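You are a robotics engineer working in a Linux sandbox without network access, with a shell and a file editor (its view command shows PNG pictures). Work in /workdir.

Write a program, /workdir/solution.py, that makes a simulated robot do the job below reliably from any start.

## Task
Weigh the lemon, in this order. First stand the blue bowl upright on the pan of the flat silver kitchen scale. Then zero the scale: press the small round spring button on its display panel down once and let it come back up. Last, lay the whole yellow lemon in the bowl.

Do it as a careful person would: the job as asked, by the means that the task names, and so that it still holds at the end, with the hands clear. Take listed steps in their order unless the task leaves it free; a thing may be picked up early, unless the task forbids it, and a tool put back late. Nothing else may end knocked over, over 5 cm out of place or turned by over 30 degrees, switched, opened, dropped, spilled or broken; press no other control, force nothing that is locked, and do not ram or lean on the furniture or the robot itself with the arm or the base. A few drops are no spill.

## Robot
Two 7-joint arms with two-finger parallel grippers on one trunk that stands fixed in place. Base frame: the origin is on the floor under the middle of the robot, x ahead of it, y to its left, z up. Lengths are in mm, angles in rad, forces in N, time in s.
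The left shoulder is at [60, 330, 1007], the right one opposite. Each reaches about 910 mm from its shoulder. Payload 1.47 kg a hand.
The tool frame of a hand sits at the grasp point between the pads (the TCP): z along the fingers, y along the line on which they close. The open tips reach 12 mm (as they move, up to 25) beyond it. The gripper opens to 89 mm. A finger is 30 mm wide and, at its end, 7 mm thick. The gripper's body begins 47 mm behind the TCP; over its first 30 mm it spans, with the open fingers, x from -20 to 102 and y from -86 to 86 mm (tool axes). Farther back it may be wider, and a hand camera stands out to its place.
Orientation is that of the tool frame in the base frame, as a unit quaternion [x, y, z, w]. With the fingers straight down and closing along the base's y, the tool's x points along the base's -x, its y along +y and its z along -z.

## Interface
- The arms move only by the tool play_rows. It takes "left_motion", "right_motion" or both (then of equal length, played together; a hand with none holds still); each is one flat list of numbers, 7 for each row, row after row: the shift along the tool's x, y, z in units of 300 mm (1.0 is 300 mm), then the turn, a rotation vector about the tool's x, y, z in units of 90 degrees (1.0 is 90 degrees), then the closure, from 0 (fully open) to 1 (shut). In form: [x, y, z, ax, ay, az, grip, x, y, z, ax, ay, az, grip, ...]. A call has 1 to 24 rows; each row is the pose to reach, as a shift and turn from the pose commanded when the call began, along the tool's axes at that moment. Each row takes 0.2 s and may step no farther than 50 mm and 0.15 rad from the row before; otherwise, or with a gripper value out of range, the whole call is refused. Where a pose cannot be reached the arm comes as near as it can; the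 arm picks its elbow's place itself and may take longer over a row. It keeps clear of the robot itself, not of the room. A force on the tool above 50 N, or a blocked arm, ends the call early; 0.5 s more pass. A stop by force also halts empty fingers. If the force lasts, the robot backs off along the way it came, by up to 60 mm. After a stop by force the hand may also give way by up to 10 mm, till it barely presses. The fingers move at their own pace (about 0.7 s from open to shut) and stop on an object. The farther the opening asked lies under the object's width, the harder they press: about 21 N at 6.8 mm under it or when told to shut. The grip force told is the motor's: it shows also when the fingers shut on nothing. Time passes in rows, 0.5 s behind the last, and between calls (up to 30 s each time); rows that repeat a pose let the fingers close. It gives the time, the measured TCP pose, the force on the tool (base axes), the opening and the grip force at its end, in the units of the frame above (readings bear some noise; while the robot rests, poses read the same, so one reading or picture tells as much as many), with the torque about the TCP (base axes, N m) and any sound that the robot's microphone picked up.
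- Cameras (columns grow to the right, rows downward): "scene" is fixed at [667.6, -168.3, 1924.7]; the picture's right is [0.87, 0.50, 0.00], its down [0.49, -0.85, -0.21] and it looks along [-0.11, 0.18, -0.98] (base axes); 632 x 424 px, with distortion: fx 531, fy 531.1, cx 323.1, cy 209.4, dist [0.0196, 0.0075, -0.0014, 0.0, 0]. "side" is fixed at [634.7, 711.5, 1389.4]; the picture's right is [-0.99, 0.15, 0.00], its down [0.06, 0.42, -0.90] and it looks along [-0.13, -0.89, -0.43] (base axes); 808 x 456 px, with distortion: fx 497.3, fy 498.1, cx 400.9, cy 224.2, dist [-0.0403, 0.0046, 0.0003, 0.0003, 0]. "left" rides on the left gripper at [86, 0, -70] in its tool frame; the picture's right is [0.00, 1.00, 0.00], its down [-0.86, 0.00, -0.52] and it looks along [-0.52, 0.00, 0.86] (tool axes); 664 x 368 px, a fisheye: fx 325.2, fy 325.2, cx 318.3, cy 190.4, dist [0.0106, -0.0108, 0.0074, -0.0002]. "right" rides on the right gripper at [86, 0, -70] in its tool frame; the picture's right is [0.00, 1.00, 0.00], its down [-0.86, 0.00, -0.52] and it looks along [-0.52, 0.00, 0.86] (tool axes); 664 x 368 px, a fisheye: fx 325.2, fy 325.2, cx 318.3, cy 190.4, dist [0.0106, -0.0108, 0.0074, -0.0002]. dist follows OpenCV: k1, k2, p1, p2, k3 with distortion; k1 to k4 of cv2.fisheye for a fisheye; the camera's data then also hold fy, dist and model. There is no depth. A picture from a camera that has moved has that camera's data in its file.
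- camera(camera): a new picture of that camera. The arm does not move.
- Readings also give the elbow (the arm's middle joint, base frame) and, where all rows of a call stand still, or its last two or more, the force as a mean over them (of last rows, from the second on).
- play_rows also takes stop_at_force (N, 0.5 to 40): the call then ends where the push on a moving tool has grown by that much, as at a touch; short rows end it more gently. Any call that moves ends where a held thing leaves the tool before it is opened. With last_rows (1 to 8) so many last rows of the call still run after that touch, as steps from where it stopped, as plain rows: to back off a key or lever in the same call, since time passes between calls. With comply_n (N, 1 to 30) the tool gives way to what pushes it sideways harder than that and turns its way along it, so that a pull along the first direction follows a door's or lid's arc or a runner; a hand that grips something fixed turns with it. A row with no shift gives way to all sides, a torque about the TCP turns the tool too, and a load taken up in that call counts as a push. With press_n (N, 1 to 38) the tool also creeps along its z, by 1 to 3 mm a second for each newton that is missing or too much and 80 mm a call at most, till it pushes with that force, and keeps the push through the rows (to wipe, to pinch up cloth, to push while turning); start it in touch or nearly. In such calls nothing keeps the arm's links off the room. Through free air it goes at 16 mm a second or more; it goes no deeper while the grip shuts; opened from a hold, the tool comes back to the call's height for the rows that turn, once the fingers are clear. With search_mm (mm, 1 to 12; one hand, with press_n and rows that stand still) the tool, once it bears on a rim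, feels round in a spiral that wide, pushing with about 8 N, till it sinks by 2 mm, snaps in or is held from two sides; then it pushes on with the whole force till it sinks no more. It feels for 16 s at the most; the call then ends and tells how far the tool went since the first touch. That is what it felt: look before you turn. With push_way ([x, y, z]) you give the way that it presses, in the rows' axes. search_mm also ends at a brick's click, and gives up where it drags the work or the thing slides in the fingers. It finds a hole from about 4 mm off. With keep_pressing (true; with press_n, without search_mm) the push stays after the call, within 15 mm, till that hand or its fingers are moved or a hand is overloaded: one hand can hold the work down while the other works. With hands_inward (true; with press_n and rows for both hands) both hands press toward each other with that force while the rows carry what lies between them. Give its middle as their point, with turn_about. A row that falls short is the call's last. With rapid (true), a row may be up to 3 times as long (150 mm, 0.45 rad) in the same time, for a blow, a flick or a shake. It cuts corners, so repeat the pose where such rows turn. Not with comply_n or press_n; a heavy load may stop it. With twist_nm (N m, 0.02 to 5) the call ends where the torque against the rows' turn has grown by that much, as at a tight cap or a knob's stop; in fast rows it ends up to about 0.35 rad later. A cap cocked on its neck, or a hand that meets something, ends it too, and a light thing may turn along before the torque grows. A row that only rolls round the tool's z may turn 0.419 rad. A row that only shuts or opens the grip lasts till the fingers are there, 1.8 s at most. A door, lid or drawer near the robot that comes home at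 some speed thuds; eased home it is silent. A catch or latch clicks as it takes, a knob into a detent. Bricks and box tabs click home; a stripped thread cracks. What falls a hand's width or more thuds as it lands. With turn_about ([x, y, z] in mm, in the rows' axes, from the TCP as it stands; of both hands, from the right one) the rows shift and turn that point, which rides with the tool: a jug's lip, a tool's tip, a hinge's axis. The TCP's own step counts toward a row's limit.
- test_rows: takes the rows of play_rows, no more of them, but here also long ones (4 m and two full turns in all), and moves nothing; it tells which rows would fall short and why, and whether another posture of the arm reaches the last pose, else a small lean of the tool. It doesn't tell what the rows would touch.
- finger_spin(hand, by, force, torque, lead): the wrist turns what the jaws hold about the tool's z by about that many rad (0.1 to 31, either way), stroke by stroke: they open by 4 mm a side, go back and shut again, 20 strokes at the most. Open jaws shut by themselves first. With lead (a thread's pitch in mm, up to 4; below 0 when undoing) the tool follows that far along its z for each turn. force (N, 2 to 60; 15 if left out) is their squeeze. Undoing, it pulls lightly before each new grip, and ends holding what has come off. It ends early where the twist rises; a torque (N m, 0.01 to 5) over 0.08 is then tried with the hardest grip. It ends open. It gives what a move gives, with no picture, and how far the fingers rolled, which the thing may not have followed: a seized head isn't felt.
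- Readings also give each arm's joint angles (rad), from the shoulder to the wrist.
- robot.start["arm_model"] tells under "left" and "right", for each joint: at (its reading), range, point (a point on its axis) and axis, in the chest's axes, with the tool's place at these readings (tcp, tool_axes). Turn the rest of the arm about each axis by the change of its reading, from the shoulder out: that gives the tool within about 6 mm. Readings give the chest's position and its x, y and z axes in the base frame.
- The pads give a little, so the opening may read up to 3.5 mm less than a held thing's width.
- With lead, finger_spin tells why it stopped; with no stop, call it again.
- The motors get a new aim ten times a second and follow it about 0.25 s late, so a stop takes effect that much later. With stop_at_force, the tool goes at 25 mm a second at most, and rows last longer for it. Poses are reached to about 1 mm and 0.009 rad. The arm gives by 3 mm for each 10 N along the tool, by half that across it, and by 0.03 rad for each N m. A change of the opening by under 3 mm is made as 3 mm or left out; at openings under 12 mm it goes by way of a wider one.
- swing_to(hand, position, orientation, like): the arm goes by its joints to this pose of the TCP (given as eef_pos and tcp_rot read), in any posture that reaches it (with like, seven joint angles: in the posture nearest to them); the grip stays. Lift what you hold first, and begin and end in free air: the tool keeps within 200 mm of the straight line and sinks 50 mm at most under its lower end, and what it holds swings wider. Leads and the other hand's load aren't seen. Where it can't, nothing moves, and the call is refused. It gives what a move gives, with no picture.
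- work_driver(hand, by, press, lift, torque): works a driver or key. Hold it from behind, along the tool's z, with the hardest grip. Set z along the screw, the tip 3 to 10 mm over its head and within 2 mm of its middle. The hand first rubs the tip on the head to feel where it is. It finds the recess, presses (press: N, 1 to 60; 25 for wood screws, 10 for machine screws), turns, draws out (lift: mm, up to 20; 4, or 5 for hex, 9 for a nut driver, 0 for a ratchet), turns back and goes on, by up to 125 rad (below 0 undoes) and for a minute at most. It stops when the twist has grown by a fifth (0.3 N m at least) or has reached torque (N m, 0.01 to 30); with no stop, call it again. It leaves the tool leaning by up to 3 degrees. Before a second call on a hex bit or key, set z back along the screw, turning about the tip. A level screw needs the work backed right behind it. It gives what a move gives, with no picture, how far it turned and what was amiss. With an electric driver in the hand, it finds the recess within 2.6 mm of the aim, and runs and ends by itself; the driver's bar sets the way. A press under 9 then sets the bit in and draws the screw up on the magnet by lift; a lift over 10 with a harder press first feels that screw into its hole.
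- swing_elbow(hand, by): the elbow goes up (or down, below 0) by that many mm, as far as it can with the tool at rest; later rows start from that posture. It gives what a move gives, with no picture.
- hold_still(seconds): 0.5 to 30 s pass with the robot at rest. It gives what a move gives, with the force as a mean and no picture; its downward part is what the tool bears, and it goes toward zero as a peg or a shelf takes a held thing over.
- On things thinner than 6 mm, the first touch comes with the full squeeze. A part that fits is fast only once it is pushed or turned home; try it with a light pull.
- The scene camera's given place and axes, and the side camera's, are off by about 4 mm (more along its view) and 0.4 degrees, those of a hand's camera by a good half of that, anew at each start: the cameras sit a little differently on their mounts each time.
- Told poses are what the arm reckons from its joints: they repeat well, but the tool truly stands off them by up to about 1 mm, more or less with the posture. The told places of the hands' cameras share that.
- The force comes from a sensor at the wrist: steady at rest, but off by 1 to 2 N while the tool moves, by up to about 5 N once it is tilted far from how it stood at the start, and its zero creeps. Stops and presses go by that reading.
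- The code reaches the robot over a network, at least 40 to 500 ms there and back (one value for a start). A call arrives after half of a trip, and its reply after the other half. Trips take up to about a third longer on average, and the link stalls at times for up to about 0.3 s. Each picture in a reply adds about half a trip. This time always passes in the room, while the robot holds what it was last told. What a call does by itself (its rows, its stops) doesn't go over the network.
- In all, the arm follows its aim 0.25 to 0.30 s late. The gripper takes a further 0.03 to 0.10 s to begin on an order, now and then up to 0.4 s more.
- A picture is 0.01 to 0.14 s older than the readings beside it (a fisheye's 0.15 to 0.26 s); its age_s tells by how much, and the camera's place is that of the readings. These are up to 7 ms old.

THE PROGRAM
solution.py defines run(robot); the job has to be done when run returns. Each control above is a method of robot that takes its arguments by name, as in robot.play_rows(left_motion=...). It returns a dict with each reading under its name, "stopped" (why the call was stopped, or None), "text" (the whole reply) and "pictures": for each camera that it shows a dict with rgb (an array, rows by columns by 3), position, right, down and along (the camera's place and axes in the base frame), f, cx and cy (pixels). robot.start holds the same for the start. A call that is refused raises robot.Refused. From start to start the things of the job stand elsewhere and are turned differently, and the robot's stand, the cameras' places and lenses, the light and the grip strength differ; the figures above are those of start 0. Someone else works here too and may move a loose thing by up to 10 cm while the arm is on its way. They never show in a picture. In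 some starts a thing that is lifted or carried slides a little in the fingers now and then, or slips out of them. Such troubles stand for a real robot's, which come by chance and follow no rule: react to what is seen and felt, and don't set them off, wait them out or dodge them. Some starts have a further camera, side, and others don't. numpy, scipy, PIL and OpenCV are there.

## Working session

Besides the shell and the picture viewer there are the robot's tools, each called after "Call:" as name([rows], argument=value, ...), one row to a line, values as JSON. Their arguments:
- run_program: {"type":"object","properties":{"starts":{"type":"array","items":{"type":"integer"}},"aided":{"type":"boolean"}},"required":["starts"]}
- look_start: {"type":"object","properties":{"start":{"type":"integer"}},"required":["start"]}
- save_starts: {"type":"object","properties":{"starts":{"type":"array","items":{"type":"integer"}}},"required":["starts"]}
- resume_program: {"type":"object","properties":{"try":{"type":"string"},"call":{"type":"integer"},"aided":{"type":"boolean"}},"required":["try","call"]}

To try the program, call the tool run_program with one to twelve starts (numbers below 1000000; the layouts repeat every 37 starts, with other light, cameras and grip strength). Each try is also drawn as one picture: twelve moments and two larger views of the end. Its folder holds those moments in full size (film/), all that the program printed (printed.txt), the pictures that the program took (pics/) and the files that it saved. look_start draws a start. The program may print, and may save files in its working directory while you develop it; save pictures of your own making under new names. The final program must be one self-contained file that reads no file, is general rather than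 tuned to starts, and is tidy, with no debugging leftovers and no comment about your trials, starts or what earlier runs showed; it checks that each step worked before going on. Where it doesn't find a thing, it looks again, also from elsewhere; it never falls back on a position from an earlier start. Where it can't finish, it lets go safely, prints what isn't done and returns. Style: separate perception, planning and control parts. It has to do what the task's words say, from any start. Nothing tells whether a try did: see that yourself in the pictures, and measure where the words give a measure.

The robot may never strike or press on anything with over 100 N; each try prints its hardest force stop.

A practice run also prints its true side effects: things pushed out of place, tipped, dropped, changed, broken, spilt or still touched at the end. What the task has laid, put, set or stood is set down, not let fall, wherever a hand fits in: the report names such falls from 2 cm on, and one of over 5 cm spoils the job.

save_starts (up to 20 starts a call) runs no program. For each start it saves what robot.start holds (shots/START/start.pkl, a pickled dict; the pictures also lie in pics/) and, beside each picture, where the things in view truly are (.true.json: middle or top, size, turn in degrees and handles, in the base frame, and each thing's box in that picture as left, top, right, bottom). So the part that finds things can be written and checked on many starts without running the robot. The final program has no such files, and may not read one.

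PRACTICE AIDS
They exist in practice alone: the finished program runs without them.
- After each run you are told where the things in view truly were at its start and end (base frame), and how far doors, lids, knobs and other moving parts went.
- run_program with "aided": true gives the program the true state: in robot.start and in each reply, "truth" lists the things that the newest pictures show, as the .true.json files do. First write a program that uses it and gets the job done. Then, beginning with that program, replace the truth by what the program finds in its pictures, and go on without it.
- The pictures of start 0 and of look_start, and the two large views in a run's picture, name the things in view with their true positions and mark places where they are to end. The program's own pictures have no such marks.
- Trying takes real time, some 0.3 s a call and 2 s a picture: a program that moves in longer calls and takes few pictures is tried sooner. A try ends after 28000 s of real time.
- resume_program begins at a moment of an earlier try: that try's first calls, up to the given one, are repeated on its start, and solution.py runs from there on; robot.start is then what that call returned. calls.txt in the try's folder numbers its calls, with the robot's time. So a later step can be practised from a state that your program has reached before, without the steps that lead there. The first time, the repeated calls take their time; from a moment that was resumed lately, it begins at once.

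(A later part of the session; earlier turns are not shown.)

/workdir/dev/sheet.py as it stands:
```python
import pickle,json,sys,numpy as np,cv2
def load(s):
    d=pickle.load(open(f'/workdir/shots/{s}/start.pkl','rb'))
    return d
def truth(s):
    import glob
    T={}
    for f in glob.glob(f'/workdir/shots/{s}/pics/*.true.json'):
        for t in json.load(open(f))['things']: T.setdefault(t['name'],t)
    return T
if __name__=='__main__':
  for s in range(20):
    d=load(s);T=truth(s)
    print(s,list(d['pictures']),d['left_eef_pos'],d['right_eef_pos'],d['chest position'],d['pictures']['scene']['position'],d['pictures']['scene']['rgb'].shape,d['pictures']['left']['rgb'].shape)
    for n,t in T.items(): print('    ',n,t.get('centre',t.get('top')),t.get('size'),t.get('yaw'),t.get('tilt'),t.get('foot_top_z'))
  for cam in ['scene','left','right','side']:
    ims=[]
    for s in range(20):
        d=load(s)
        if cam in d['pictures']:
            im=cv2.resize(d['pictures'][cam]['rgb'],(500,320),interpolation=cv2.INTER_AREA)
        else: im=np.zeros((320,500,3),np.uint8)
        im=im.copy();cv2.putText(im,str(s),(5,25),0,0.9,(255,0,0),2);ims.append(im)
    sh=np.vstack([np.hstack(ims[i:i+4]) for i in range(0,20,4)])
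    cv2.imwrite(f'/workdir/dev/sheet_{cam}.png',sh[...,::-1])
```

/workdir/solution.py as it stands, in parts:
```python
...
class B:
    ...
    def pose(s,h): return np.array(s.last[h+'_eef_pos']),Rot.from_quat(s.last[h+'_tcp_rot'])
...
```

View /workdir/dev/z.png

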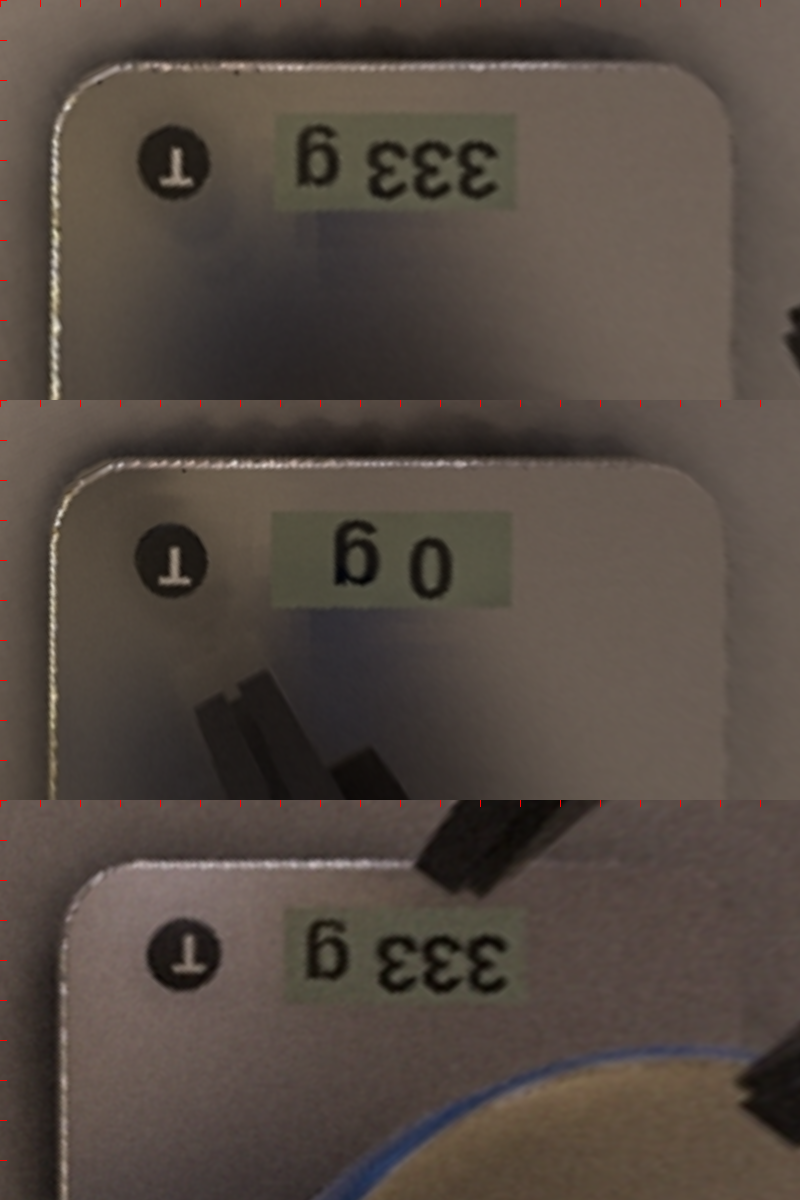

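```bash
cd /workdir
cat > dev/p_0head.py <<'E'
"""Weigh the lemon: stand the bowl on the scale, zero the scale, lay the lemon in the bowl.

Lengths are in mm, angles in rad, forces in N, all in the robot's base frame.
The parts: known shapes, perception, planning, control, and the job that joins them.
"""
from dataclasses import dataclass

import cv2
import numpy as np
from scipy import ndimage
from scipy.optimize import least_squares
from scipy.spatial.transform import Rotation

# ======================================================================================
# Known shapes and geometry
# ======================================================================================

UP = np.array([0.0, 0.0, 1.0])
HANDS = ("left", "right")

STANDARD_WORKTOP = 915.0                    # holds unless the pictures show another height

BOWL_RADIUS, BOWL_HEIGHT, BOWL_FLOOR = 74.0, 68.0, 11.0
BOWL_WALL_SLOPE = np.radians(20)            # of the wall at the rim, from the vertical
BOWL_PROFILE = np.array([(33, 0), (45, 14), (56, 26), (64, 38), (70, 52), (75, 68)], float)

LEMON_RADIUS, LEMON_HALF_LENGTH = 30.0, 38.0

# The scale's own frame: origin in the middle of the pan, x away from the display, y to the left.
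SCALE_HEIGHT = 18.0
SCALE_MIDDLE, SCALE_HALF, SCALE_CORNER = np.array([-18.0, 0.0]), np.array([110.0, 85.0]), 20.0
DISPLAY_MIDDLE, DISPLAY_HALF = np.array([-104.0, 0.0]), np.array([12.0, 30.0])
BUTTON_MIDDLE, BUTTON_RADIUS, BUTTON_RISE = np.array([-104.0, -55.0]), 9.0, 2.5


def unit(vector):
    vector = np.asarray(vector, float)
    return vector / np.maximum(np.linalg.norm(vector, axis=-1, keepdims=True), 1e-9)


def heading(angle):
    """The level unit vector(s) at that azimuth."""
    angle = np.asarray(angle, float)
    return np.stack([np.cos(angle), np.sin(angle), np.zeros_like(angle)], -1)


def azimuth(vector):
    return np.arctan2(vector[..., 1], vector[..., 0])


def wrap(angle):
    return (angle + np.pi) % (2 * np.pi) - np.pi


def level_distance(a, b):
    return np.linalg.norm(np.asarray(a)[..., :2] - np.asarray(b)[..., :2], axis=-1)


def at_height(point, z):
    return np.array([point[0], point[1], z], float)


def circle(count):
    return heading(np.linspace(0, 2 * np.pi, count, endpoint=False))


def turn(axis, angle):
    return Rotation.from_rotvec(unit(axis) * angle).as_matrix()


def tilt_onto(axis):
    """The least turn that takes the vertical onto the axis."""
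    return turn(np.cross(UP, axis), np.arccos(np.clip(axis[2], -1, 1)))


@dataclass
class Pose:
    """A place and the axes (as columns) of a frame."""
    position: np.ndarray
    axes: np.ndarray

    def shifted(self, shift):
        return Pose(self.position + shift, self.axes)

    def backed(self, distance):
        """Drawn back along its own z."""
        return self.shifted(-distance * self.axes[:, 2])

    def place(self, points):
        return np.asarray(points) @ self.axes.T + self.position

    def local(self, points):
        return (np.asarray(points) - self.position) @ self.axes

    def turn_to(self, other):
        """The rotation vector, in its own axes, that leads to the other pose."""
        return Rotation.from_matrix(self.axes.T @ other.axes).as_rotvec()

    def toward(self, other, share):
        partial = Rotation.from_rotvec(self.turn_to(other) * share).as_matrix()
        return Pose(self.position + (other.position - self.position) * share, self.axes @ partial)


@dataclass
class Bowl:
    rim: np.ndarray                         # the middle of the rim
    axis: np.ndarray

    @property
    def foot(self):
        return self.rim - self.axis * BOWL_HEIGHT

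    @property
    def tilt(self):
        return np.arccos(np.clip(self.axis[2], -1, 1))

    def surface(self):
        """Points on its outside."""
        rings = [circle(20) * radius + UP * height for radius, height in BOWL_PROFILE]
        return Pose(self.foot, tilt_onto(self.axis)).place(np.vstack(rings + [np.zeros((1, 3))]))


@dataclass
class Lemon:
    centre: np.ndarray
    long_way: float                         # the azimuth of its long axis

    def surface(self):
        """Points on its underside, with room for the tips."""
        rings = [circle(12) * radius + UP * height for radius, height in
                 ((LEMON_HALF_LENGTH, 0), (30, -18), (14, -LEMON_RADIUS))]
        return self.centre + np.vstack(rings)


@dataclass
class Scale:
    pan: np.ndarray                         # the middle of the pan's top
    yaw: float

    @property
    def frame(self):
        return Pose(self.pan, turn(UP, self.yaw))

    def place(self, points, rise=0.0):
        points = np.asarray(points, float)
        return self.frame.place(np.concatenate([points, np.full_like(points[..., :1], rise)], -1))

    @property
    def button(self):
        return self.place(BUTTON_MIDDLE, BUTTON_RISE)

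    def covers(self, points, margin=0.0):
        return np.all(np.abs(self.frame.local(points)[..., :2] - SCALE_MIDDLE) <= SCALE_HALF + margin, -1)

E
cat > dev/p_1perc.py <<'E'

# ======================================================================================
# Perception
# ======================================================================================

class Grid:
    """A level square of cells; rows run along x, columns along y."""

    def __init__(self, middle, half, cell):
        self.cell = cell
        self.size = int(2 * half / cell) + 1
        self.origin = np.asarray(middle[:2], float) - half

    def points(self, z):
        steps = np.arange(self.size) * self.cell
        x, y = np.meshgrid(self.origin[0] + steps, self.origin[1] + steps, indexing="ij")
        return np.stack([x, y, np.full_like(x, z)], -1)

    def point(self, index, z):
        return at_height(self.origin + np.asarray(index) * self.cell, z)

    def read(self, values, points):
        index = np.rint((np.asarray(points)[..., :2] - self.origin) / self.cell).astype(int)
        index = np.clip(index, 0, self.size - 1)
        return values[index[..., 0], index[..., 1]]


class View:
    """A picture together with the camera that took it."""

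    def __init__(self, picture):
        self.rgb = np.asarray(picture["rgb"], np.float32)
        self.position = np.asarray(picture["position"], float)
        self.axes = np.array([picture["right"], picture["down"], picture["along"]], float)
        self.focal = np.array([picture["f"], picture.get("fy", picture["f"])], float)
        self.centre = np.array([picture["cx"], picture["cy"]], float)
        self.fisheye = picture.get("model") == "fisheye"
        self.dist = np.asarray(picture.get("dist", np.zeros(5)), float)

    def project(self, points):
        """Pixels of the points, and whether they lie in the picture."""
        x, y, z = np.moveaxis((np.asarray(points) - self.position) @ self.axes.T, -1, 0)
        if self.fisheye:
            radius = np.hypot(x, y) + 1e-9
            angle = np.arctan2(radius, z)
            gain = angle * np.polyval(np.r_[self.dist[::-1], 1], angle ** 2) / radius
            u, v, seen = x * gain, y * gain, angle < 1.0
        else:
            k1, k2, p1, p2, k3 = self.dist
            x, y = x / np.maximum(z, 1), y / np.maximum(z, 1)
            r2 = np.minimum(x * x + y * y, 2)
            gain = np.polyval([k3, k2, k1, 1], r2)
            u = x * gain + 2 * p1 * x * y + p2 * (r2 + 2 * x * x)
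            v = y * gain + 2 * p2 * x * y + p1 * (r2 + 2 * y * y)
            seen = r2 < 2
        pixels = np.stack([u, v], -1) * self.focal + self.centre
        limit = np.array(self.rgb.shape[1::-1]) - 2
        return pixels, seen & np.all((pixels >= 1) & (pixels <= limit), -1)

    def rays(self, pixels):
        matrix = np.array([[self.focal[0], 0, self.centre[0]], [0, self.focal[1], self.centre[1]], [0, 0, 1]])
        undistort = cv2.fisheye.undistortPoints if self.fisheye else cv2.undistortPoints
        flat = undistort(np.asarray(pixels, float).reshape(-1, 1, 2), matrix, self.dist).reshape(-1, 2)
        return unit(np.c_[flat, np.ones(len(flat))] @ self.axes)

    def along_to(self, ray, z):
        """Where a ray from the camera comes down to that height."""
        return self.position + ray * (z - self.position[2]) / min(ray[2], -1e-3)

    def pixel_size(self, point):
        return np.linalg.norm(point - self.position) / self.focal[0]

    def colours(self, points, blur=0.7):
        """Log colours at the points, so that differences do not depend on the light; and which are seen."""
        pixels, seen = self.project(points)
        pixels = np.clip(pixels, -9, 9999).astype(np.float32).reshape(len(pixels), -1, 2)
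        picture = np.log(cv2.GaussianBlur(self.rgb, (0, 0), blur) + 8)
        found = cv2.remap(picture, pixels, None, cv2.INTER_LINEAR, borderMode=cv2.BORDER_REPLICATE)
        return found.reshape(seen.shape + (3,)), seen

    def from_above(self, grid, z):
        """The level at that height as seen from straight above."""
        size = self.pixel_size(grid.point([grid.size / 2] * 2, z))
        return self.colours(grid.points(z), max(0.7, 0.4 * grid.cell / size))


def brightness(colours):
    return colours.mean(-1)


def greenness(colours):
    return colours[..., 1] - 0.7 * colours[..., 0] - 0.3 * colours[..., 2]


def blueness(colours):
    return colours[..., 2] - colours[..., 0]


def creaminess(colours):
    """High on the bowl's inside, low on its blue outside and in shadow."""
    return 1.5 * colours[..., 0] - 0.5 * colours[..., 2]


def peaks(values, spacing, count):
    tops = np.argwhere(values == ndimage.maximum_filter(values, spacing))
    return tops[np.argsort(-values[tops[:, 0], tops[:, 1]])[:count]]


def falling_edges(view, points, normals, reach, feature):
    """Along each normal, the place where the feature falls most steeply, and how sharp that fall is."""
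    size = view.pixel_size(points.mean(0))
    step = size / 2
    offsets = np.arange(-np.ceil(reach / step) - 3, np.ceil(reach / step) + 4) * step
    colours, seen = view.colours(points[:, None] + offsets[:, None] * normals[:, None], 0.9)
    values = feature(colours)
    fall = values[:, :-6] - values[:, 6:]
    best = fall.argmax(1)
    inside = (best > 0) & (best < fall.shape[1] - 1) & seen.all(1)
    return points + normals * offsets[3:-3][best][:, None], fall.max(1) * inside


# ---- the bowl -------------------------------------------------------------------------

def rim_guesses(view, near, reach, z):
    """Places where a ring of the bowl's size darkens outward."""
    grid = Grid(near, reach + BOWL_RADIUS, 3.0)
    colours, seen = view.from_above(grid, z)
    values = creaminess(colours)
    slope = np.stack(np.gradient(values), -1) * ndimage.binary_erosion(seen)[..., None]
    slope /= np.linalg.norm(slope, axis=-1, keepdims=True) + 0.02
    offsets = Grid((0, 0), BOWL_RADIUS + 10, grid.cell).points(0)
    ring = np.exp(-0.5 * ((np.linalg.norm(offsets, axis=-1) - BOWL_RADIUS) / 2.5) ** 2)
    kernel = -unit(offsets) * (ring / ring.sum())[..., None]
    match = sum(cv2.filter2D(slope[..., i], -1, kernel[..., i].astype(np.float32), borderType=cv2.BORDER_CONSTANT)
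                for i in range(2))
    return [grid.point(index, z) for index in peaks(match, 15, 4)]


def fit_rim(view, guess, free, reaches=(9, 5, 3)):
    """Fit the rim to the picture, upright at the guessed height or free in height and tilt.

    Gives the bowl and the share of its rim that the picture bears out.
    """
    bowl, ring = guess, circle(90)
    size = view.pixel_size(guess.rim)
    slack = max(0.8, 0.6 * size)
    for reach in reaches:
        outward = ring @ tilt_onto(bowl.axis).T
        edges, sharp = falling_edges(view, bowl.rim + outward * BOWL_RADIUS, outward, max(reach, 2 * size), creaminess)
        rays = unit(edges[sharp > 0.05] - view.position)
        if len(rays) < 20:
            return bowl, 0.0

        def moved(change, base=bowl):
            change = np.r_[change, np.zeros(5 - len(change))]
            return Bowl(base.rim + change[:3], unit(base.axis + np.r_[change[3:], 0] / BOWL_RADIUS))

        def misses(change):
            trial = moved(change)
            depth = (trial.rim - view.position) @ trial.axis / (rays @ trial.axis)
            return np.linalg.norm(view.position + rays * depth[:, None] - trial.rim, axis=1) - BOWL_RADIUS

        def residuals(change):
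            return np.r_[misses(change), 0.03 * change[2:]]

        change = least_squares(residuals, np.zeros(5 if free else 2), loss="cauchy", f_scale=slack).x
        support = np.sum(np.abs(misses(change)) < 2 * slack) / len(ring)
        bowl = moved(change)
    return bowl, support


def blue_share(view, bowl):
    """How much of the bowl's outer wall looks blue, of what faces the camera; None if little does."""
    frame = Pose(bowl.foot, tilt_onto(bowl.axis))
    points = frame.place(circle(48) * 69 + UP * 52)
    normals = (circle(48) * 0.92 - UP * 0.38) @ frame.axes.T
    colours, seen = view.colours(points[:, None])
    facing = seen[:, 0] & (np.sum(normals * unit(view.position - points), -1) > 0.12)
    return np.mean(blueness(colours[facing, 0]) > 0.2) if facing.sum() >= 5 else None


def find_bowl(view, near, reach, rim_heights):
    """The upright bowl, with its rim at one of these heights, or None."""
    fits = [fit_rim(view, Bowl(guess, UP), False)
            for z in rim_heights for guess in rim_guesses(view, near, reach, z)]
    for bowl, support in sorted(fits, key=lambda fit: -fit[1]):
        blue = blue_share(view, bowl)
        if support > 0.5 and (blue is None or blue > 0.2):
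            return bowl
    return None


# ---- the scale ------------------------------------------------------------------------

def box_outline(middle, half, corner=0.0, spacing=5.0):
    """Points on the straight sides of a rounded box, and their outward normals."""
    points, normals = [], []
    for across in (0, 1):
        span = half[1 - across] - corner
        for sign in (-1, 1):
            normal = np.eye(2)[across] * sign
            for along in np.linspace(-span, span, int(2 * span / spacing) + 1):
                points.append(middle + normal * half[across] + np.eye(2)[1 - across] * along)
                normals.append(normal)
    return np.array(points), np.array(normals)


def button_guesses(view, near, reach, z):
    """Dark spots of the button's size with lighter ground all round."""
    grid = Grid(near, reach + 150, 2.0)
    colours, seen = view.from_above(grid, z)
    values = cv2.GaussianBlur(brightness(colours), (0, 0), 0.8)

    def around(radius):
        return np.array([np.roll(values, np.rint(way[:2] * radius / grid.cell).astype(int), (0, 1))
                         for way in circle(12)])

    contrast = np.sort(around(BUTTON_RADIUS + 6), 0)[1] - np.sort(around(BUTTON_RADIUS - 3), 0)[-4]
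    contrast *= ndimage.binary_erosion(seen, iterations=6)
    return [grid.point(index, z) for index in peaks(contrast, 9, 30) if contrast[tuple(index)] > 0.1]


def display_heading(view, button):
    """The scale's yaw that puts a green display beside this button, and how plainly it shows."""
    yaws = np.radians(np.arange(0, 360, 3))
    border, normals = box_outline(DISPLAY_MIDDLE - BUTTON_MIDDLE, DISPLAY_HALF, 3, 4)
    offsets = np.stack([border - 3 * normals, border + 4 * normals])
    along, across = heading(yaws)[:, None, None], heading(yaws + np.pi / 2)[:, None, None]
    colours, seen = view.colours(button + offsets[..., :1] * along + offsets[..., 1:] * across,
                                 max(1.0, 1.5 / view.pixel_size(button)))
    step = (greenness(colours[:, 0]) - greenness(colours[:, 1])) * seen.all(1)
    plain = np.clip(step, -0.12, 0.12).mean(1)
    return yaws[plain.argmax()], plain.max()


def fit_scale(view, scale):
    """Fit the scale's outline to the picture; gives it and the share of the outline borne out."""
    outline, normals = box_outline(SCALE_MIDDLE, SCALE_HALF, SCALE_CORNER)
    size = view.pixel_size(scale.pan)
    slack = max(1.0, 0.6 * size)
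    button = scale.button
    for reach in (12, 6, 4):
        outward = scale.place(normals) - scale.pan
        edges, sharp = falling_edges(view, scale.place(outline), outward, max(reach, 2 * size), brightness)
        used = sharp > 0.05

        def moved(change, base=scale):
            return Scale(base.pan + np.r_[change[:2], 0], base.yaw + change[2] / 100)

        def misses(change):
            return np.sum((moved(change).frame.local(edges[used])[:, :2] - outline[used]) * normals[used], 1)

        def residuals(change):
            return np.r_[misses(change), np.repeat((moved(change).button - button)[:2], 8), 0.1 * change]

        change = least_squares(residuals, np.zeros(3), loss="cauchy", f_scale=slack).x
        support = np.sum(np.abs(misses(change)) < 2.5 * slack) / len(outline)
        scale = moved(change)
    return scale, support


def find_scale(view, near, reach, z):
    """The scale with its top at that height, by its button, display and outline; or None."""
    fits = []
    for button in button_guesses(view, near, reach, z + BUTTON_RISE):
        button = view.along_to(unit(button - view.position), z)
        yaw, plain = display_heading(view, button)
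        if plain > 0.025:
            scale, support = fit_scale(view, Scale(button - turn(UP, yaw)[:, :2] @ BUTTON_MIDDLE, yaw))
            if support > 0.2:
                fits.append((plain * support, scale))
    return max(fits, key=lambda fit: fit[0])[1] if fits else None


def locate_button(view, scale):
    """The middle of the button's top, from its own outline in a close picture; or None."""
    middle, ring = scale.button, circle(36)
    for reach in (5, 3):
        edges, sharp = falling_edges(view, middle + ring * BUTTON_RADIUS, ring, reach,
                                     lambda colours: -brightness(colours))
        edges = edges[sharp > 0.1]
        if len(edges) < 20:
            return None
        fit = least_squares(lambda xy: level_distance(edges, xy) - BUTTON_RADIUS, middle[:2], loss="cauchy")
        middle = at_height(fit.x, middle[2])
    return middle if np.median(np.abs(fit.fun)) < 1.2 else None


def display_shows_load(view, scale):
    """True if the display shows several digits, False for a lone zero, None if it can't be read."""
    rows, columns = np.meshgrid(np.arange(-9.5, 10, 0.5), np.arange(-28, 28.1, 0.5), indexing="ij")
    colours, seen = view.colours(scale.place(DISPLAY_MIDDLE + np.stack([rows, columns], -1)))
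    if not seen.all() or view.pixel_size(scale.button) > 1.3:
        return None
    values = brightness(colours)
    ink = values < np.percentile(values, 75) - 0.35
    inked = columns[0][ink.sum(0) >= 3]
    if not 0.05 < ink.mean() < 0.5 or abs(inked.min() + inked.max()) > 9:
        return None
    return bool(np.ptp(inked) > 36)


# ---- the lemon ------------------------------------------------------------------------

def lemon_sightings(view):
    """For each whole, oval, yellow patch: its ray, its half width as an angle, and its long direction."""
    red, green, blue = np.moveaxis(cv2.GaussianBlur(view.rgb, (0, 0), 0.7), -1, 0)
    yellow = (blue < 0.48 * green) & (green > 0.45 * red) & (green < 1.1 * red) & (red > 45)
    yellow = cv2.morphologyEx(yellow.astype(np.uint8), cv2.MORPH_OPEN, np.ones((3, 3), np.uint8))
    limit = np.array(yellow.shape[::-1]) - 1
    sightings = []
    for contour in cv2.findContours(yellow, cv2.RETR_EXTERNAL, cv2.CHAIN_APPROX_NONE)[0]:
        hull = cv2.convexHull(contour)
        area = cv2.contourArea(hull)
        if area < 150 or cv2.contourArea(contour) < 0.85 * area or hull.min() == 0 or (hull == limit).any():
            continue
        rays = view.rays(hull)
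        middle = unit(rays.mean(0))
        first = unit(np.cross(middle, view.axes[1]))
        plane = np.array([first, np.cross(middle, first)])
        moments = cv2.moments((1000 * (rays @ plane.T) / (rays @ middle)[:, None]).astype(np.float32))
        spread = np.array([[moments["mu20"], moments["mu11"]], [moments["mu11"], moments["mu02"]]])
        sizes, ways = np.linalg.eigh(spread / moments["m00"])
        if sizes[1] < 1.45 ** 2 * sizes[0]:
            ray = unit(middle + np.array([moments["m10"], moments["m01"]]) @ plane / moments["m00"] / 1000)
            sightings.append((ray, np.arctan(2 * np.sqrt(sizes[0]) / 1000), ways[:, 1] @ plane))
    return sightings


def find_lemon(view, support_height):
    """The lemon, or None; support_height tells on what level a thing at a given place would rest."""
    found = []
    for ray, half_width, long_way in lemon_sightings(view):
        centre = view.position + ray * LEMON_RADIUS / np.sin(half_width)
        for _ in range(3):
            centre = view.along_to(ray, support_height(centre) + LEMON_RADIUS)
        misfit = abs(np.linalg.norm(centre - view.position) * np.sin(half_width) / LEMON_RADIUS - 1)
        if misfit < 0.2:
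            found.append((misfit, Lemon(centre, azimuth(long_way))))
    return min(found, key=lambda pair: pair[0])[1] if found else None

E
cat > dev/build.sh <<'E'
#!/bin/sh
cd /workdir; cat dev/p_[0-9]*.py > ${1:-solution.py}
E
chmod +x dev/build.sh; dev/build.sh dev/sol.py
cat > dev/t1.py <<'E'
import sys,time; sys.path.insert(0,'dev')
from sheet import *; import sol; from sol import *
np.set_printoptions(precision=1,suppress=True)
for s in range(20):
    d=load(s);T=truth(s)
    for c in sys.argv[1].split(','):
        v=View(d['pictures'][c]); t=time.time(); near=np.array([600,0,915.])
        b=find_bowl(v,near,600,[983,1001]); t1=time.time(); sc=find_scale(v,near,600,933); t2=time.time(); l=find_lemon(v,lambda p:915)
        tb=np.array(T['cereal bowl']['centre'])+[0,0,34]; tp=T['kitchen scale pan']; tl=T['lemon']
        print(s,c,'bowl',b and (b.rim-tb,round(float(fit_rim(v,b,False)[1]),2),blue_share(v,b)),'scale',sc and ((sc.pan-tp['top'])[:2],round(float(np.degrees(wrap(sc.yaw-np.radians(tp['yaw']+90)))),1),round(float(fit_scale(v,sc)[1]),2),round(float(display_heading(v,sc.button)[1]),3)),'lemon',l and ((l.centre-tl['centre'])[:2],round((np.degrees(l.long_way)-tl['yaw']-66+90)%180-90)),'%.1f %.1f'%(t1-t,t2-t1))
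E
python3 dev/t1.py scene | sed 's/array//g'
```

```text
0 scene bowl (([-6.1,  1.5,  0. ]), 1.0, None) scale (([-7.6,  1.7]), -0.2, 1.0, 0.06) lemon (([-7.5, -0.3]), -7) 0.2 0.2
1 scene bowl (([-4.4,  7. ,  0. ]), 0.58, None) scale (([-3.9,  2.2]), -0.2, 1.0, 0.061) lemon (([-6. ,  4.4]), 0) 0.2 0.2
2 scene bowl (([0.6, 5.9, 0. ]), 0.7, None) scale (([-0.1,  5.7]), -0.1, 1.0, 0.048) lemon (([-0.1,  6.8]), 17) 0.2 0.2
3 scene bowl (([ -1.4, -12.9,   0. ]), 0.69, None) scale (([  0.4, -14.3]), -0.1, 1.0, 0.05) lemon (([  1.8, -13.4]), -1) 0.2 0.2
4 scene bowl (([-6.5,  0.9,  0. ]), 0.97, None) scale (([-7.3, -0.5]), 0.0, 1.0, 0.056) lemon (([-4.5, -0.7]), 27) 0.2 0.2
5 scene bowl (([ 8.4, -4.6,  0. ]), 0.76, None) scale (([ 6.7, -2.8]), 0.0, 1.0, 0.045) lemon (([ 8.3, -2.9]), 7) 0.2 0.2
6 scene bowl (([ 0.5, -0.7,  0. ]), 0.96, None) scale (([-0.5,  0.9]), -0.4, 1.0, 0.052) lemon (([0.6, 0.7]), 44) 0.2 0.3
7 scene bowl (([ 2.7, -6.1,  0. ]), 0.76, None) scale (([ 0.9, -7.1]), 0.2, 1.0, 0.054) lemon (([ 6.7, -7.6]), 0) 0.2 0.2
8 scene bowl (([-0.7,  6.2,  0. ]), 0.63, None) scale (([-1.3,  6.8]), -0.1, 1.0, 0.065) lemon (([-0.5,  6.4]), 52) 0.2 0.2
9 scene bowl (([-4. ,  4.3,  0. ]), 1.0, None) scale (([-3.1,  3.4]), -0.4, 1.0, 0.045) lemon (([-4.3,  5.3]), 5) 0.2 0.2
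10 scene bowl (([  4.8, -10.6,   0. ]), 1.0, None) scale (([  5.7, -12.9]), -0.0, 1.0, 0.054) lemon (([  6.9, -10.3]), 18) 0.2 0.2
11 scene bowl (([ 1.8, -6.3,  0. ]), 0.89, None) scale (([ 0.3, -5.3]), -0.3, 1.0, 0.048) lemon (([-1.7, -5.9]), 8) 0.2 0.2
12 scene bowl (([ 1.9, -2.6,  0. ]), 0.72, None) scale (([ 1.2, -4.1]), -0.0, 1.0, 0.06) lemon (([ 0.1, -2.8]), 4) 0.2 0.2
13 scene bowl (([-0.7, -9.5,  0. ]), 0.94, None) scale (([ -1.3, -12.8]), 0.3, 1.0, 0.056) lemon (([ 0.3, -8.5]), -19) 0.2 0.2
14 scene bowl (([-1. , -4.4,  0. ]), 0.77, None) scale (([-1.4, -1.8]), -0.3, 1.0, 0.048) lemon (([-1.5, -0.7]), -5) 0.2 0.2
15 scene bowl (([-3.9,  0.8,  0. ]), 0.64, None) scale (([-2., -3.]), -0.4, 1.0, 0.045) lemon (([-1.3,  2.7]), 47) 0.2 0.2
16 scene bowl (([-0.1, -2. ,  0. ]), 0.88, None) scale (([ 1.1, -2.1]), -0.0, 1.0, 0.06) lemon (([ 0.5, -2.7]), 4) 0.2 0.2
17 scene bowl (([-5. ,  5.1,  0. ]), 1.0, None) scale (([-5.4,  5.1]), -0.0, 1.0, 0.063) lemon (([-4.8,  6.1]), 4) 0.2 0.2
18 scene bowl (([0.2, 0.4, 0. ]), 0.84, None) scale (([-2.1,  0.5]), 0.2, 1.0, 0.063) lemon (([1.4, 0.8]), 44) 0.2 0.2
19 scene bowl (([3.5, 3.6, 0. ]), 0.87, None) scale (([6.7, 1.7]), -0.5, 1.0, 0.062) lemon (([7. , 3.9]), -7) 0.2 0.2
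```

```bash
cd /workdir; cat > dev/t2.py <<'E'
import sys,time,glob,os; sys.path.insert(0,'dev')
from sheet import *; import sol; from sol import *
np.set_printoptions(precision=1,suppress=True)
def pic(path):
    p=json.load(open(path+'.json')); p['rgb']=cv2.imread(path+'.png')[...,::-1].copy(); return View(p)
def show(v,b,H=330):
    ring=circle(90); out=ring@tilt_onto(b.axis).T
    e,sh=falling_edges(v,b.rim+out*BOWL_RADIUS,out,max(3,2*v.pixel_size(b.rim)),creaminess)
    uv,_=v.project(e); lo=np.maximum(uv.min(0)-8,0).astype(int); hi=(uv.max(0)+8).astype(int)
    im=v.rgb[lo[1]:hi[1],lo[0]:hi[0]].astype(np.uint8); k=H/max(im.shape[:2]); im=cv2.resize(im,None,fx=k,fy=k,interpolation=cv2.INTER_CUBIC)
    for p,s in zip(uv,sh): cv2.circle(im,tuple(np.rint((p-lo+.5)*k-.5).astype(int).tolist()),1,(0,255,0) if s>0.05 else (255,0,0),-1)
    return np.pad(im,((0,H+2-im.shape[0]),(0,H+2-im.shape[1]),(0,0)))
if __name__=='__main__':
    ims=[]
    for s in [1,2,8,15]:
        v=View(load(s)['pictures']['scene']); ims.append(show(v,find_bowl(v,np.array([600,0,915.]),600,[983])))
    for f in sorted(glob.glob('runs/002_start0/pics/0*t.png')):
        v=pic(f[:-4]); near=v.along_to(v.axes[2],950)
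        b=find_bowl(v,near,250,[983,1001]); sc=find_scale(v,near,300,933); l=find_lemon(v,lambda p:915)
        fr=b and fit_rim(v,b,True)
        print(os.path.basename(f),b and (b.rim,round(fit_rim(v,b,False)[1],2),blue_share(v,b),'free',fr[0].rim,round(np.degrees(fr[0].tilt),1),round(fr[1],2)),sc and (sc.pan,round(fit_scale(v,sc)[1],2),round(display_heading(v,sc.button)[1],3),locate_button(v,sc),display_shows_load(v,sc)),l and (l.centre,round(np.degrees(l.long_way))))
        if b and os.path.basename(f)[:3] in('005','011','036','042'): ims.append(show(v,fr[0]))
    while len(ims)%4: ims.append(ims[0]*0)
    cv2.imwrite('dev/z.png',np.vstack([np.hstack(ims[i:i+4]) for i in range(0,len(ims),4)])[...,::-1])
E
python3 dev/t2.py | sed 's/array//g;s/np.float..//g'
```

```text
000_left.png (([813.8, -65. , 983. ]), (0.58), (1.0), 'free', ([815.4, -65.6, 980.8]), (1.6), (0.82)) (([600.1, 105.6, 933. ]), (0.76), (0.065), ([497.9,  51.1, 935.5]), None) (([ 560.3, -238.1,  945. ]), 49)
000_right.png None (([596.4, 107.1, 933. ]), (0.7), (0.071), ([493.5,  53.4, 935.5]), None) (([ 555.9, -236.4,  945. ]), 77)
005_right.png (([813.6, -58.4, 983. ]), (1.0), None, 'free', ([813.2, -58.5, 982.9]), (0.9), (1.0)) None None
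008_right.png (([814.3, -57.3, 983. ]), (0.7), None, 'free', ([812.3, -58.4, 984. ]), (0.6), (0.89)) None None
011_right.png (([817.1, -55.2, 983. ]), (0.53), (1.0), 'free', ([812. , -58.4, 984.6]), (0.5), (0.82)) None None
016_right.png None None None
020_right.png None None None
025_right.png None (([602.9, 109.8, 933. ]), (0.48), (0.053), ([498.8,  54.9, 935.5]), None) None
030_right.png None (([603.4, 109.5, 933. ]), (0.49), (0.044), ([498.8,  55. , 935.5]), None) None
036_right.png (([ 607.9,  115.1, 1001. ]), (0.96), None, 'free', ([ 607.2,  114.5, 1001.2]), (1.0), (0.93)) (([603. , 109.8, 933. ]), (0.48), (0.091), ([499.1,  55. , 935.5]), True) None
042_left.png (([ 609.6,  111.8, 1001. ]), (0.72), (1.0), 'free', ([ 609.8,  111.9, 1001.3]), (0.9), (0.81)) (([603.3, 107.5, 933. ]), (0.64), (0.074), ([499.9,  53. , 935.5]), True) None
044_left.png None (([603.1, 107.7, 933. ]), (0.65), (0.077), ([499.3,  52.9, 935.5]), True) None
049_left.png None None None
084_left.png None (([602.8, 106.9, 933. ]), (0.64), (0.078), ([499. ,  52.1, 935.5]), False) None
089_right.png None (([598.2, 106.9, 933. ]), (0.52), (0.053), ([493.9,  54.4, 935.5]), None) (([ 557.9, -237.3,  945. ]), -138)
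091_right.png None None (([ 557.9, -236.1,  945. ]), 59)
094_right.png None None (([ 563.1, -237.9,  945. ]), -173)
```

View /workdir/dev/z.png

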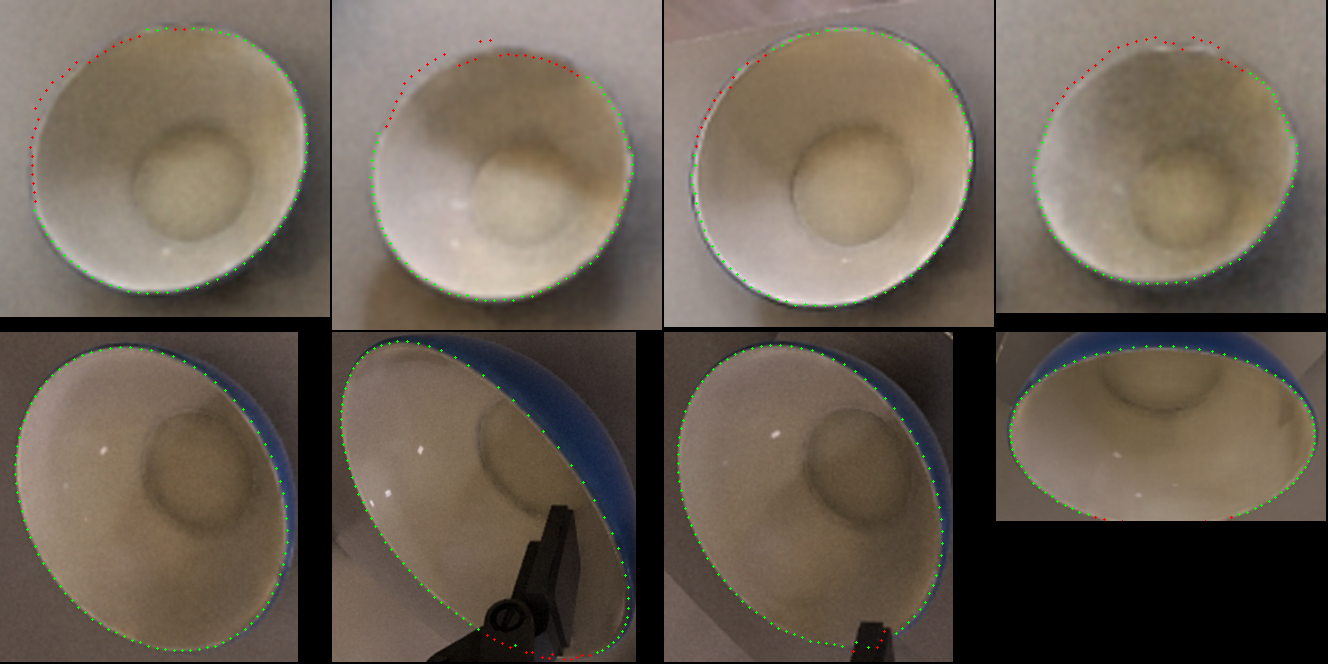

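```bash
cd /workdir; python3 - <<'E'
import re
p='dev/p_1perc.py'; s=open(p).read()
s=s.replace('''def falling_edges(view, points, normals, reach, feature):
    """Along each normal, the place where the feature falls most steeply, and how sharp that fall is."""''','''def falling_edges(view, points, normals, reach, feature, rise_weight=0.0):
    """Along each normal, the place where the feature falls (or else rises) most steeply, and how sharply."""''')
s=s.replace('''    best = fall.argmax(1)
''','''    fall = np.maximum(fall, -rise_weight * fall)
    best = fall.argmax(1)
''')
s=s.replace('''    """Places where a ring of the bowl's size darkens outward."""''','''    """Places with an edge all round at the bowl's radius, best of all one that darkens outward."""''')
s=s.replace('''    slope = np.stack(np.gradient(values), -1) * ndimage.binary_erosion(seen)[..., None]
    slope /= np.linalg.norm(slope, axis=-1, keepdims=True) + 0.02
''','''    along_x, along_y = np.gradient(values)
    way = np.arctan2(along_y, along_x)
    weight = ndimage.binary_erosion(seen) * (1 - 0.02 / (np.hypot(along_x, along_y) + 0.02))
''')
s=s.replace('''    kernel = -unit(offsets) * (ring / ring.sum())[..., None]
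    match = sum(cv2.filter2D(slope[..., i], -1, kernel[..., i].astype(np.float32), borderType=cv2.BORDER_CONSTANT)
                for i in range(2))
''','''    match = sum(cv2.filter2D(weight * wave(order * way), -1, ring * wave(order * azimuth(-offsets)),
                             borderType=cv2.BORDER_CONSTANT) * order
                for order in (1, 2) for wave in (np.cos, np.sin))
''')
s=s.replace('''        edges, sharp = falling_edges(view, bowl.rim + outward * BOWL_RADIUS, outward, max(reach, 2 * size), creaminess)
        rays = unit(edges[sharp > 0.05] - view.position)''','''        edges, sharp = falling_edges(view, bowl.rim + outward * BOWL_RADIUS, outward, max(reach, 2 * size),
                                     creaminess, rise_weight=0.4)
        rays = unit(edges[sharp > 0.04] - view.position)''')
s=s.replace('''def fit_rim(view, guess, free, reaches=(9, 5, 3)):
    """Fit the rim to the picture, upright at the guessed height or free in height and tilt.

    Gives the bowl and the share of its rim that the picture bears out.
    """
    bowl, ring = guess, circle(90)
    size = view.pixel_size(guess.rim)
    slack = max(0.8, 0.6 * size)
    for reach in reaches:''','''def fit_rim(view, guess):
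    """Fit the rim to the picture; gives the bowl and the share of its rim that the picture bears out.

    A close picture tells height and tilt as well; in a far one they stay as guessed.
    """
    bowl, ring = guess, circle(90)
    size = view.pixel_size(guess.rim)
    free = size < 1.1
    slack = max(0.8, 0.6 * size)
    for reach in (12, 9, 5, 3) if free else (9, 5):''')
s=s.replace('''    """The upright bowl, with its rim at one of these heights, or None."""
    fits = [fit_rim(view, Bowl(guess, UP), False)
            for z in rim_heights for guess in rim_guesses(view, near, reach, z)]''','''    """The bowl, open side up with its rim near one of these heights; or None."""
    fits = [fit_rim(view, Bowl(guess, UP)) for z in rim_heights for guess in rim_guesses(view, near, reach, z)]''')
open(p,'w').write(s)
E
dev/build.sh dev/sol.py
sed -i 's/fit_rim(v,b,False)/fit_rim(v,b)/; s/fit_rim(v,b,True)/fit_rim(v,b)/' dev/t1.py dev/t2.py
cat > dev/t3.py <<'E'
import sys,time; sys.path.insert(0,'dev')
from sheet import *; import sol; from sol import *
ims=[]
for s in range(20):
    d=load(s); v=View(d['pictures']['scene'])
    fits=sorted([round(float(fit_rim(v,Bowl(g,UP))[1]),2) for g in rim_guesses(v,np.array([600,0,915.]),600,983)])[::-1]; print(s,fits,end='; ')
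    g=Grid((650,0),750,3.0); c,seen=v.from_above(g,915)
    dog=np.linalg.norm(cv2.GaussianBlur(c,(0,0),1.0)-cv2.GaussianBlur(c,(0,0),2.0),axis=-1)
    med=np.median(dog[seen]); print(round(float(med),4))
    im=np.clip(np.exp(c)*1.2,0,255); im[dog>0.02]=(255,0,0); im[dog>0.035]=(0,0,255); im[~seen]=0
    ims.append(im[100:400][::-1,::-1].astype(np.uint8))
cv2.imwrite('dev/z.png',np.vstack([np.hstack(ims[i:i+4]) for i in range(0,20,4)])[...,::-1])
E
python3 dev/t3.py
```

```text
0 [1.0, 0.44, 0.44, 0.29]; 0.0058
1 [0.6, 0.3, 0.28, 0.26]; 0.0126
2 [0.83, 0.56, 0.38, 0.31]; 0.0097
3 [0.81, 0.57, 0.36, 0.3]; 0.0116
4 [0.97, 0.54, 0.32, 0.21]; 0.0101
5 [0.74, 0.61, 0.48, 0.28]; 0.007
6 [0.96, 0.63, 0.41, 0.36]; 0.0138
7 [0.78, 0.53, 0.48, 0.29]; 0.0112
8 [0.81, 0.39, 0.39, 0.27]; 0.0114
9 [1.0, 0.59, 0.5, 0.27]; 0.0081
10 [1.0, 0.61, 0.41, 0.34]; 0.0112
11 [0.9, 0.59, 0.42, 0.38]; 0.0082
12 [0.66, 0.43, 0.29, 0.23]; 0.011
13 [0.94, 0.5, 0.32, 0.32]; 0.0101
14 [0.84, 0.38, 0.3, 0.28]; 0.0056
15 [0.7, 0.53, 0.42, 0.4]; 0.0108
16 [0.88, 0.56, 0.42, 0.33]; 0.0091
17 [0.98, 0.52, 0.37, 0.29]; 0.0102
18 [0.88, 0.39, 0.38, 0.28]; 0.0089
19 [0.83, 0.42, 0.26, 0.21]; 0.0106
```

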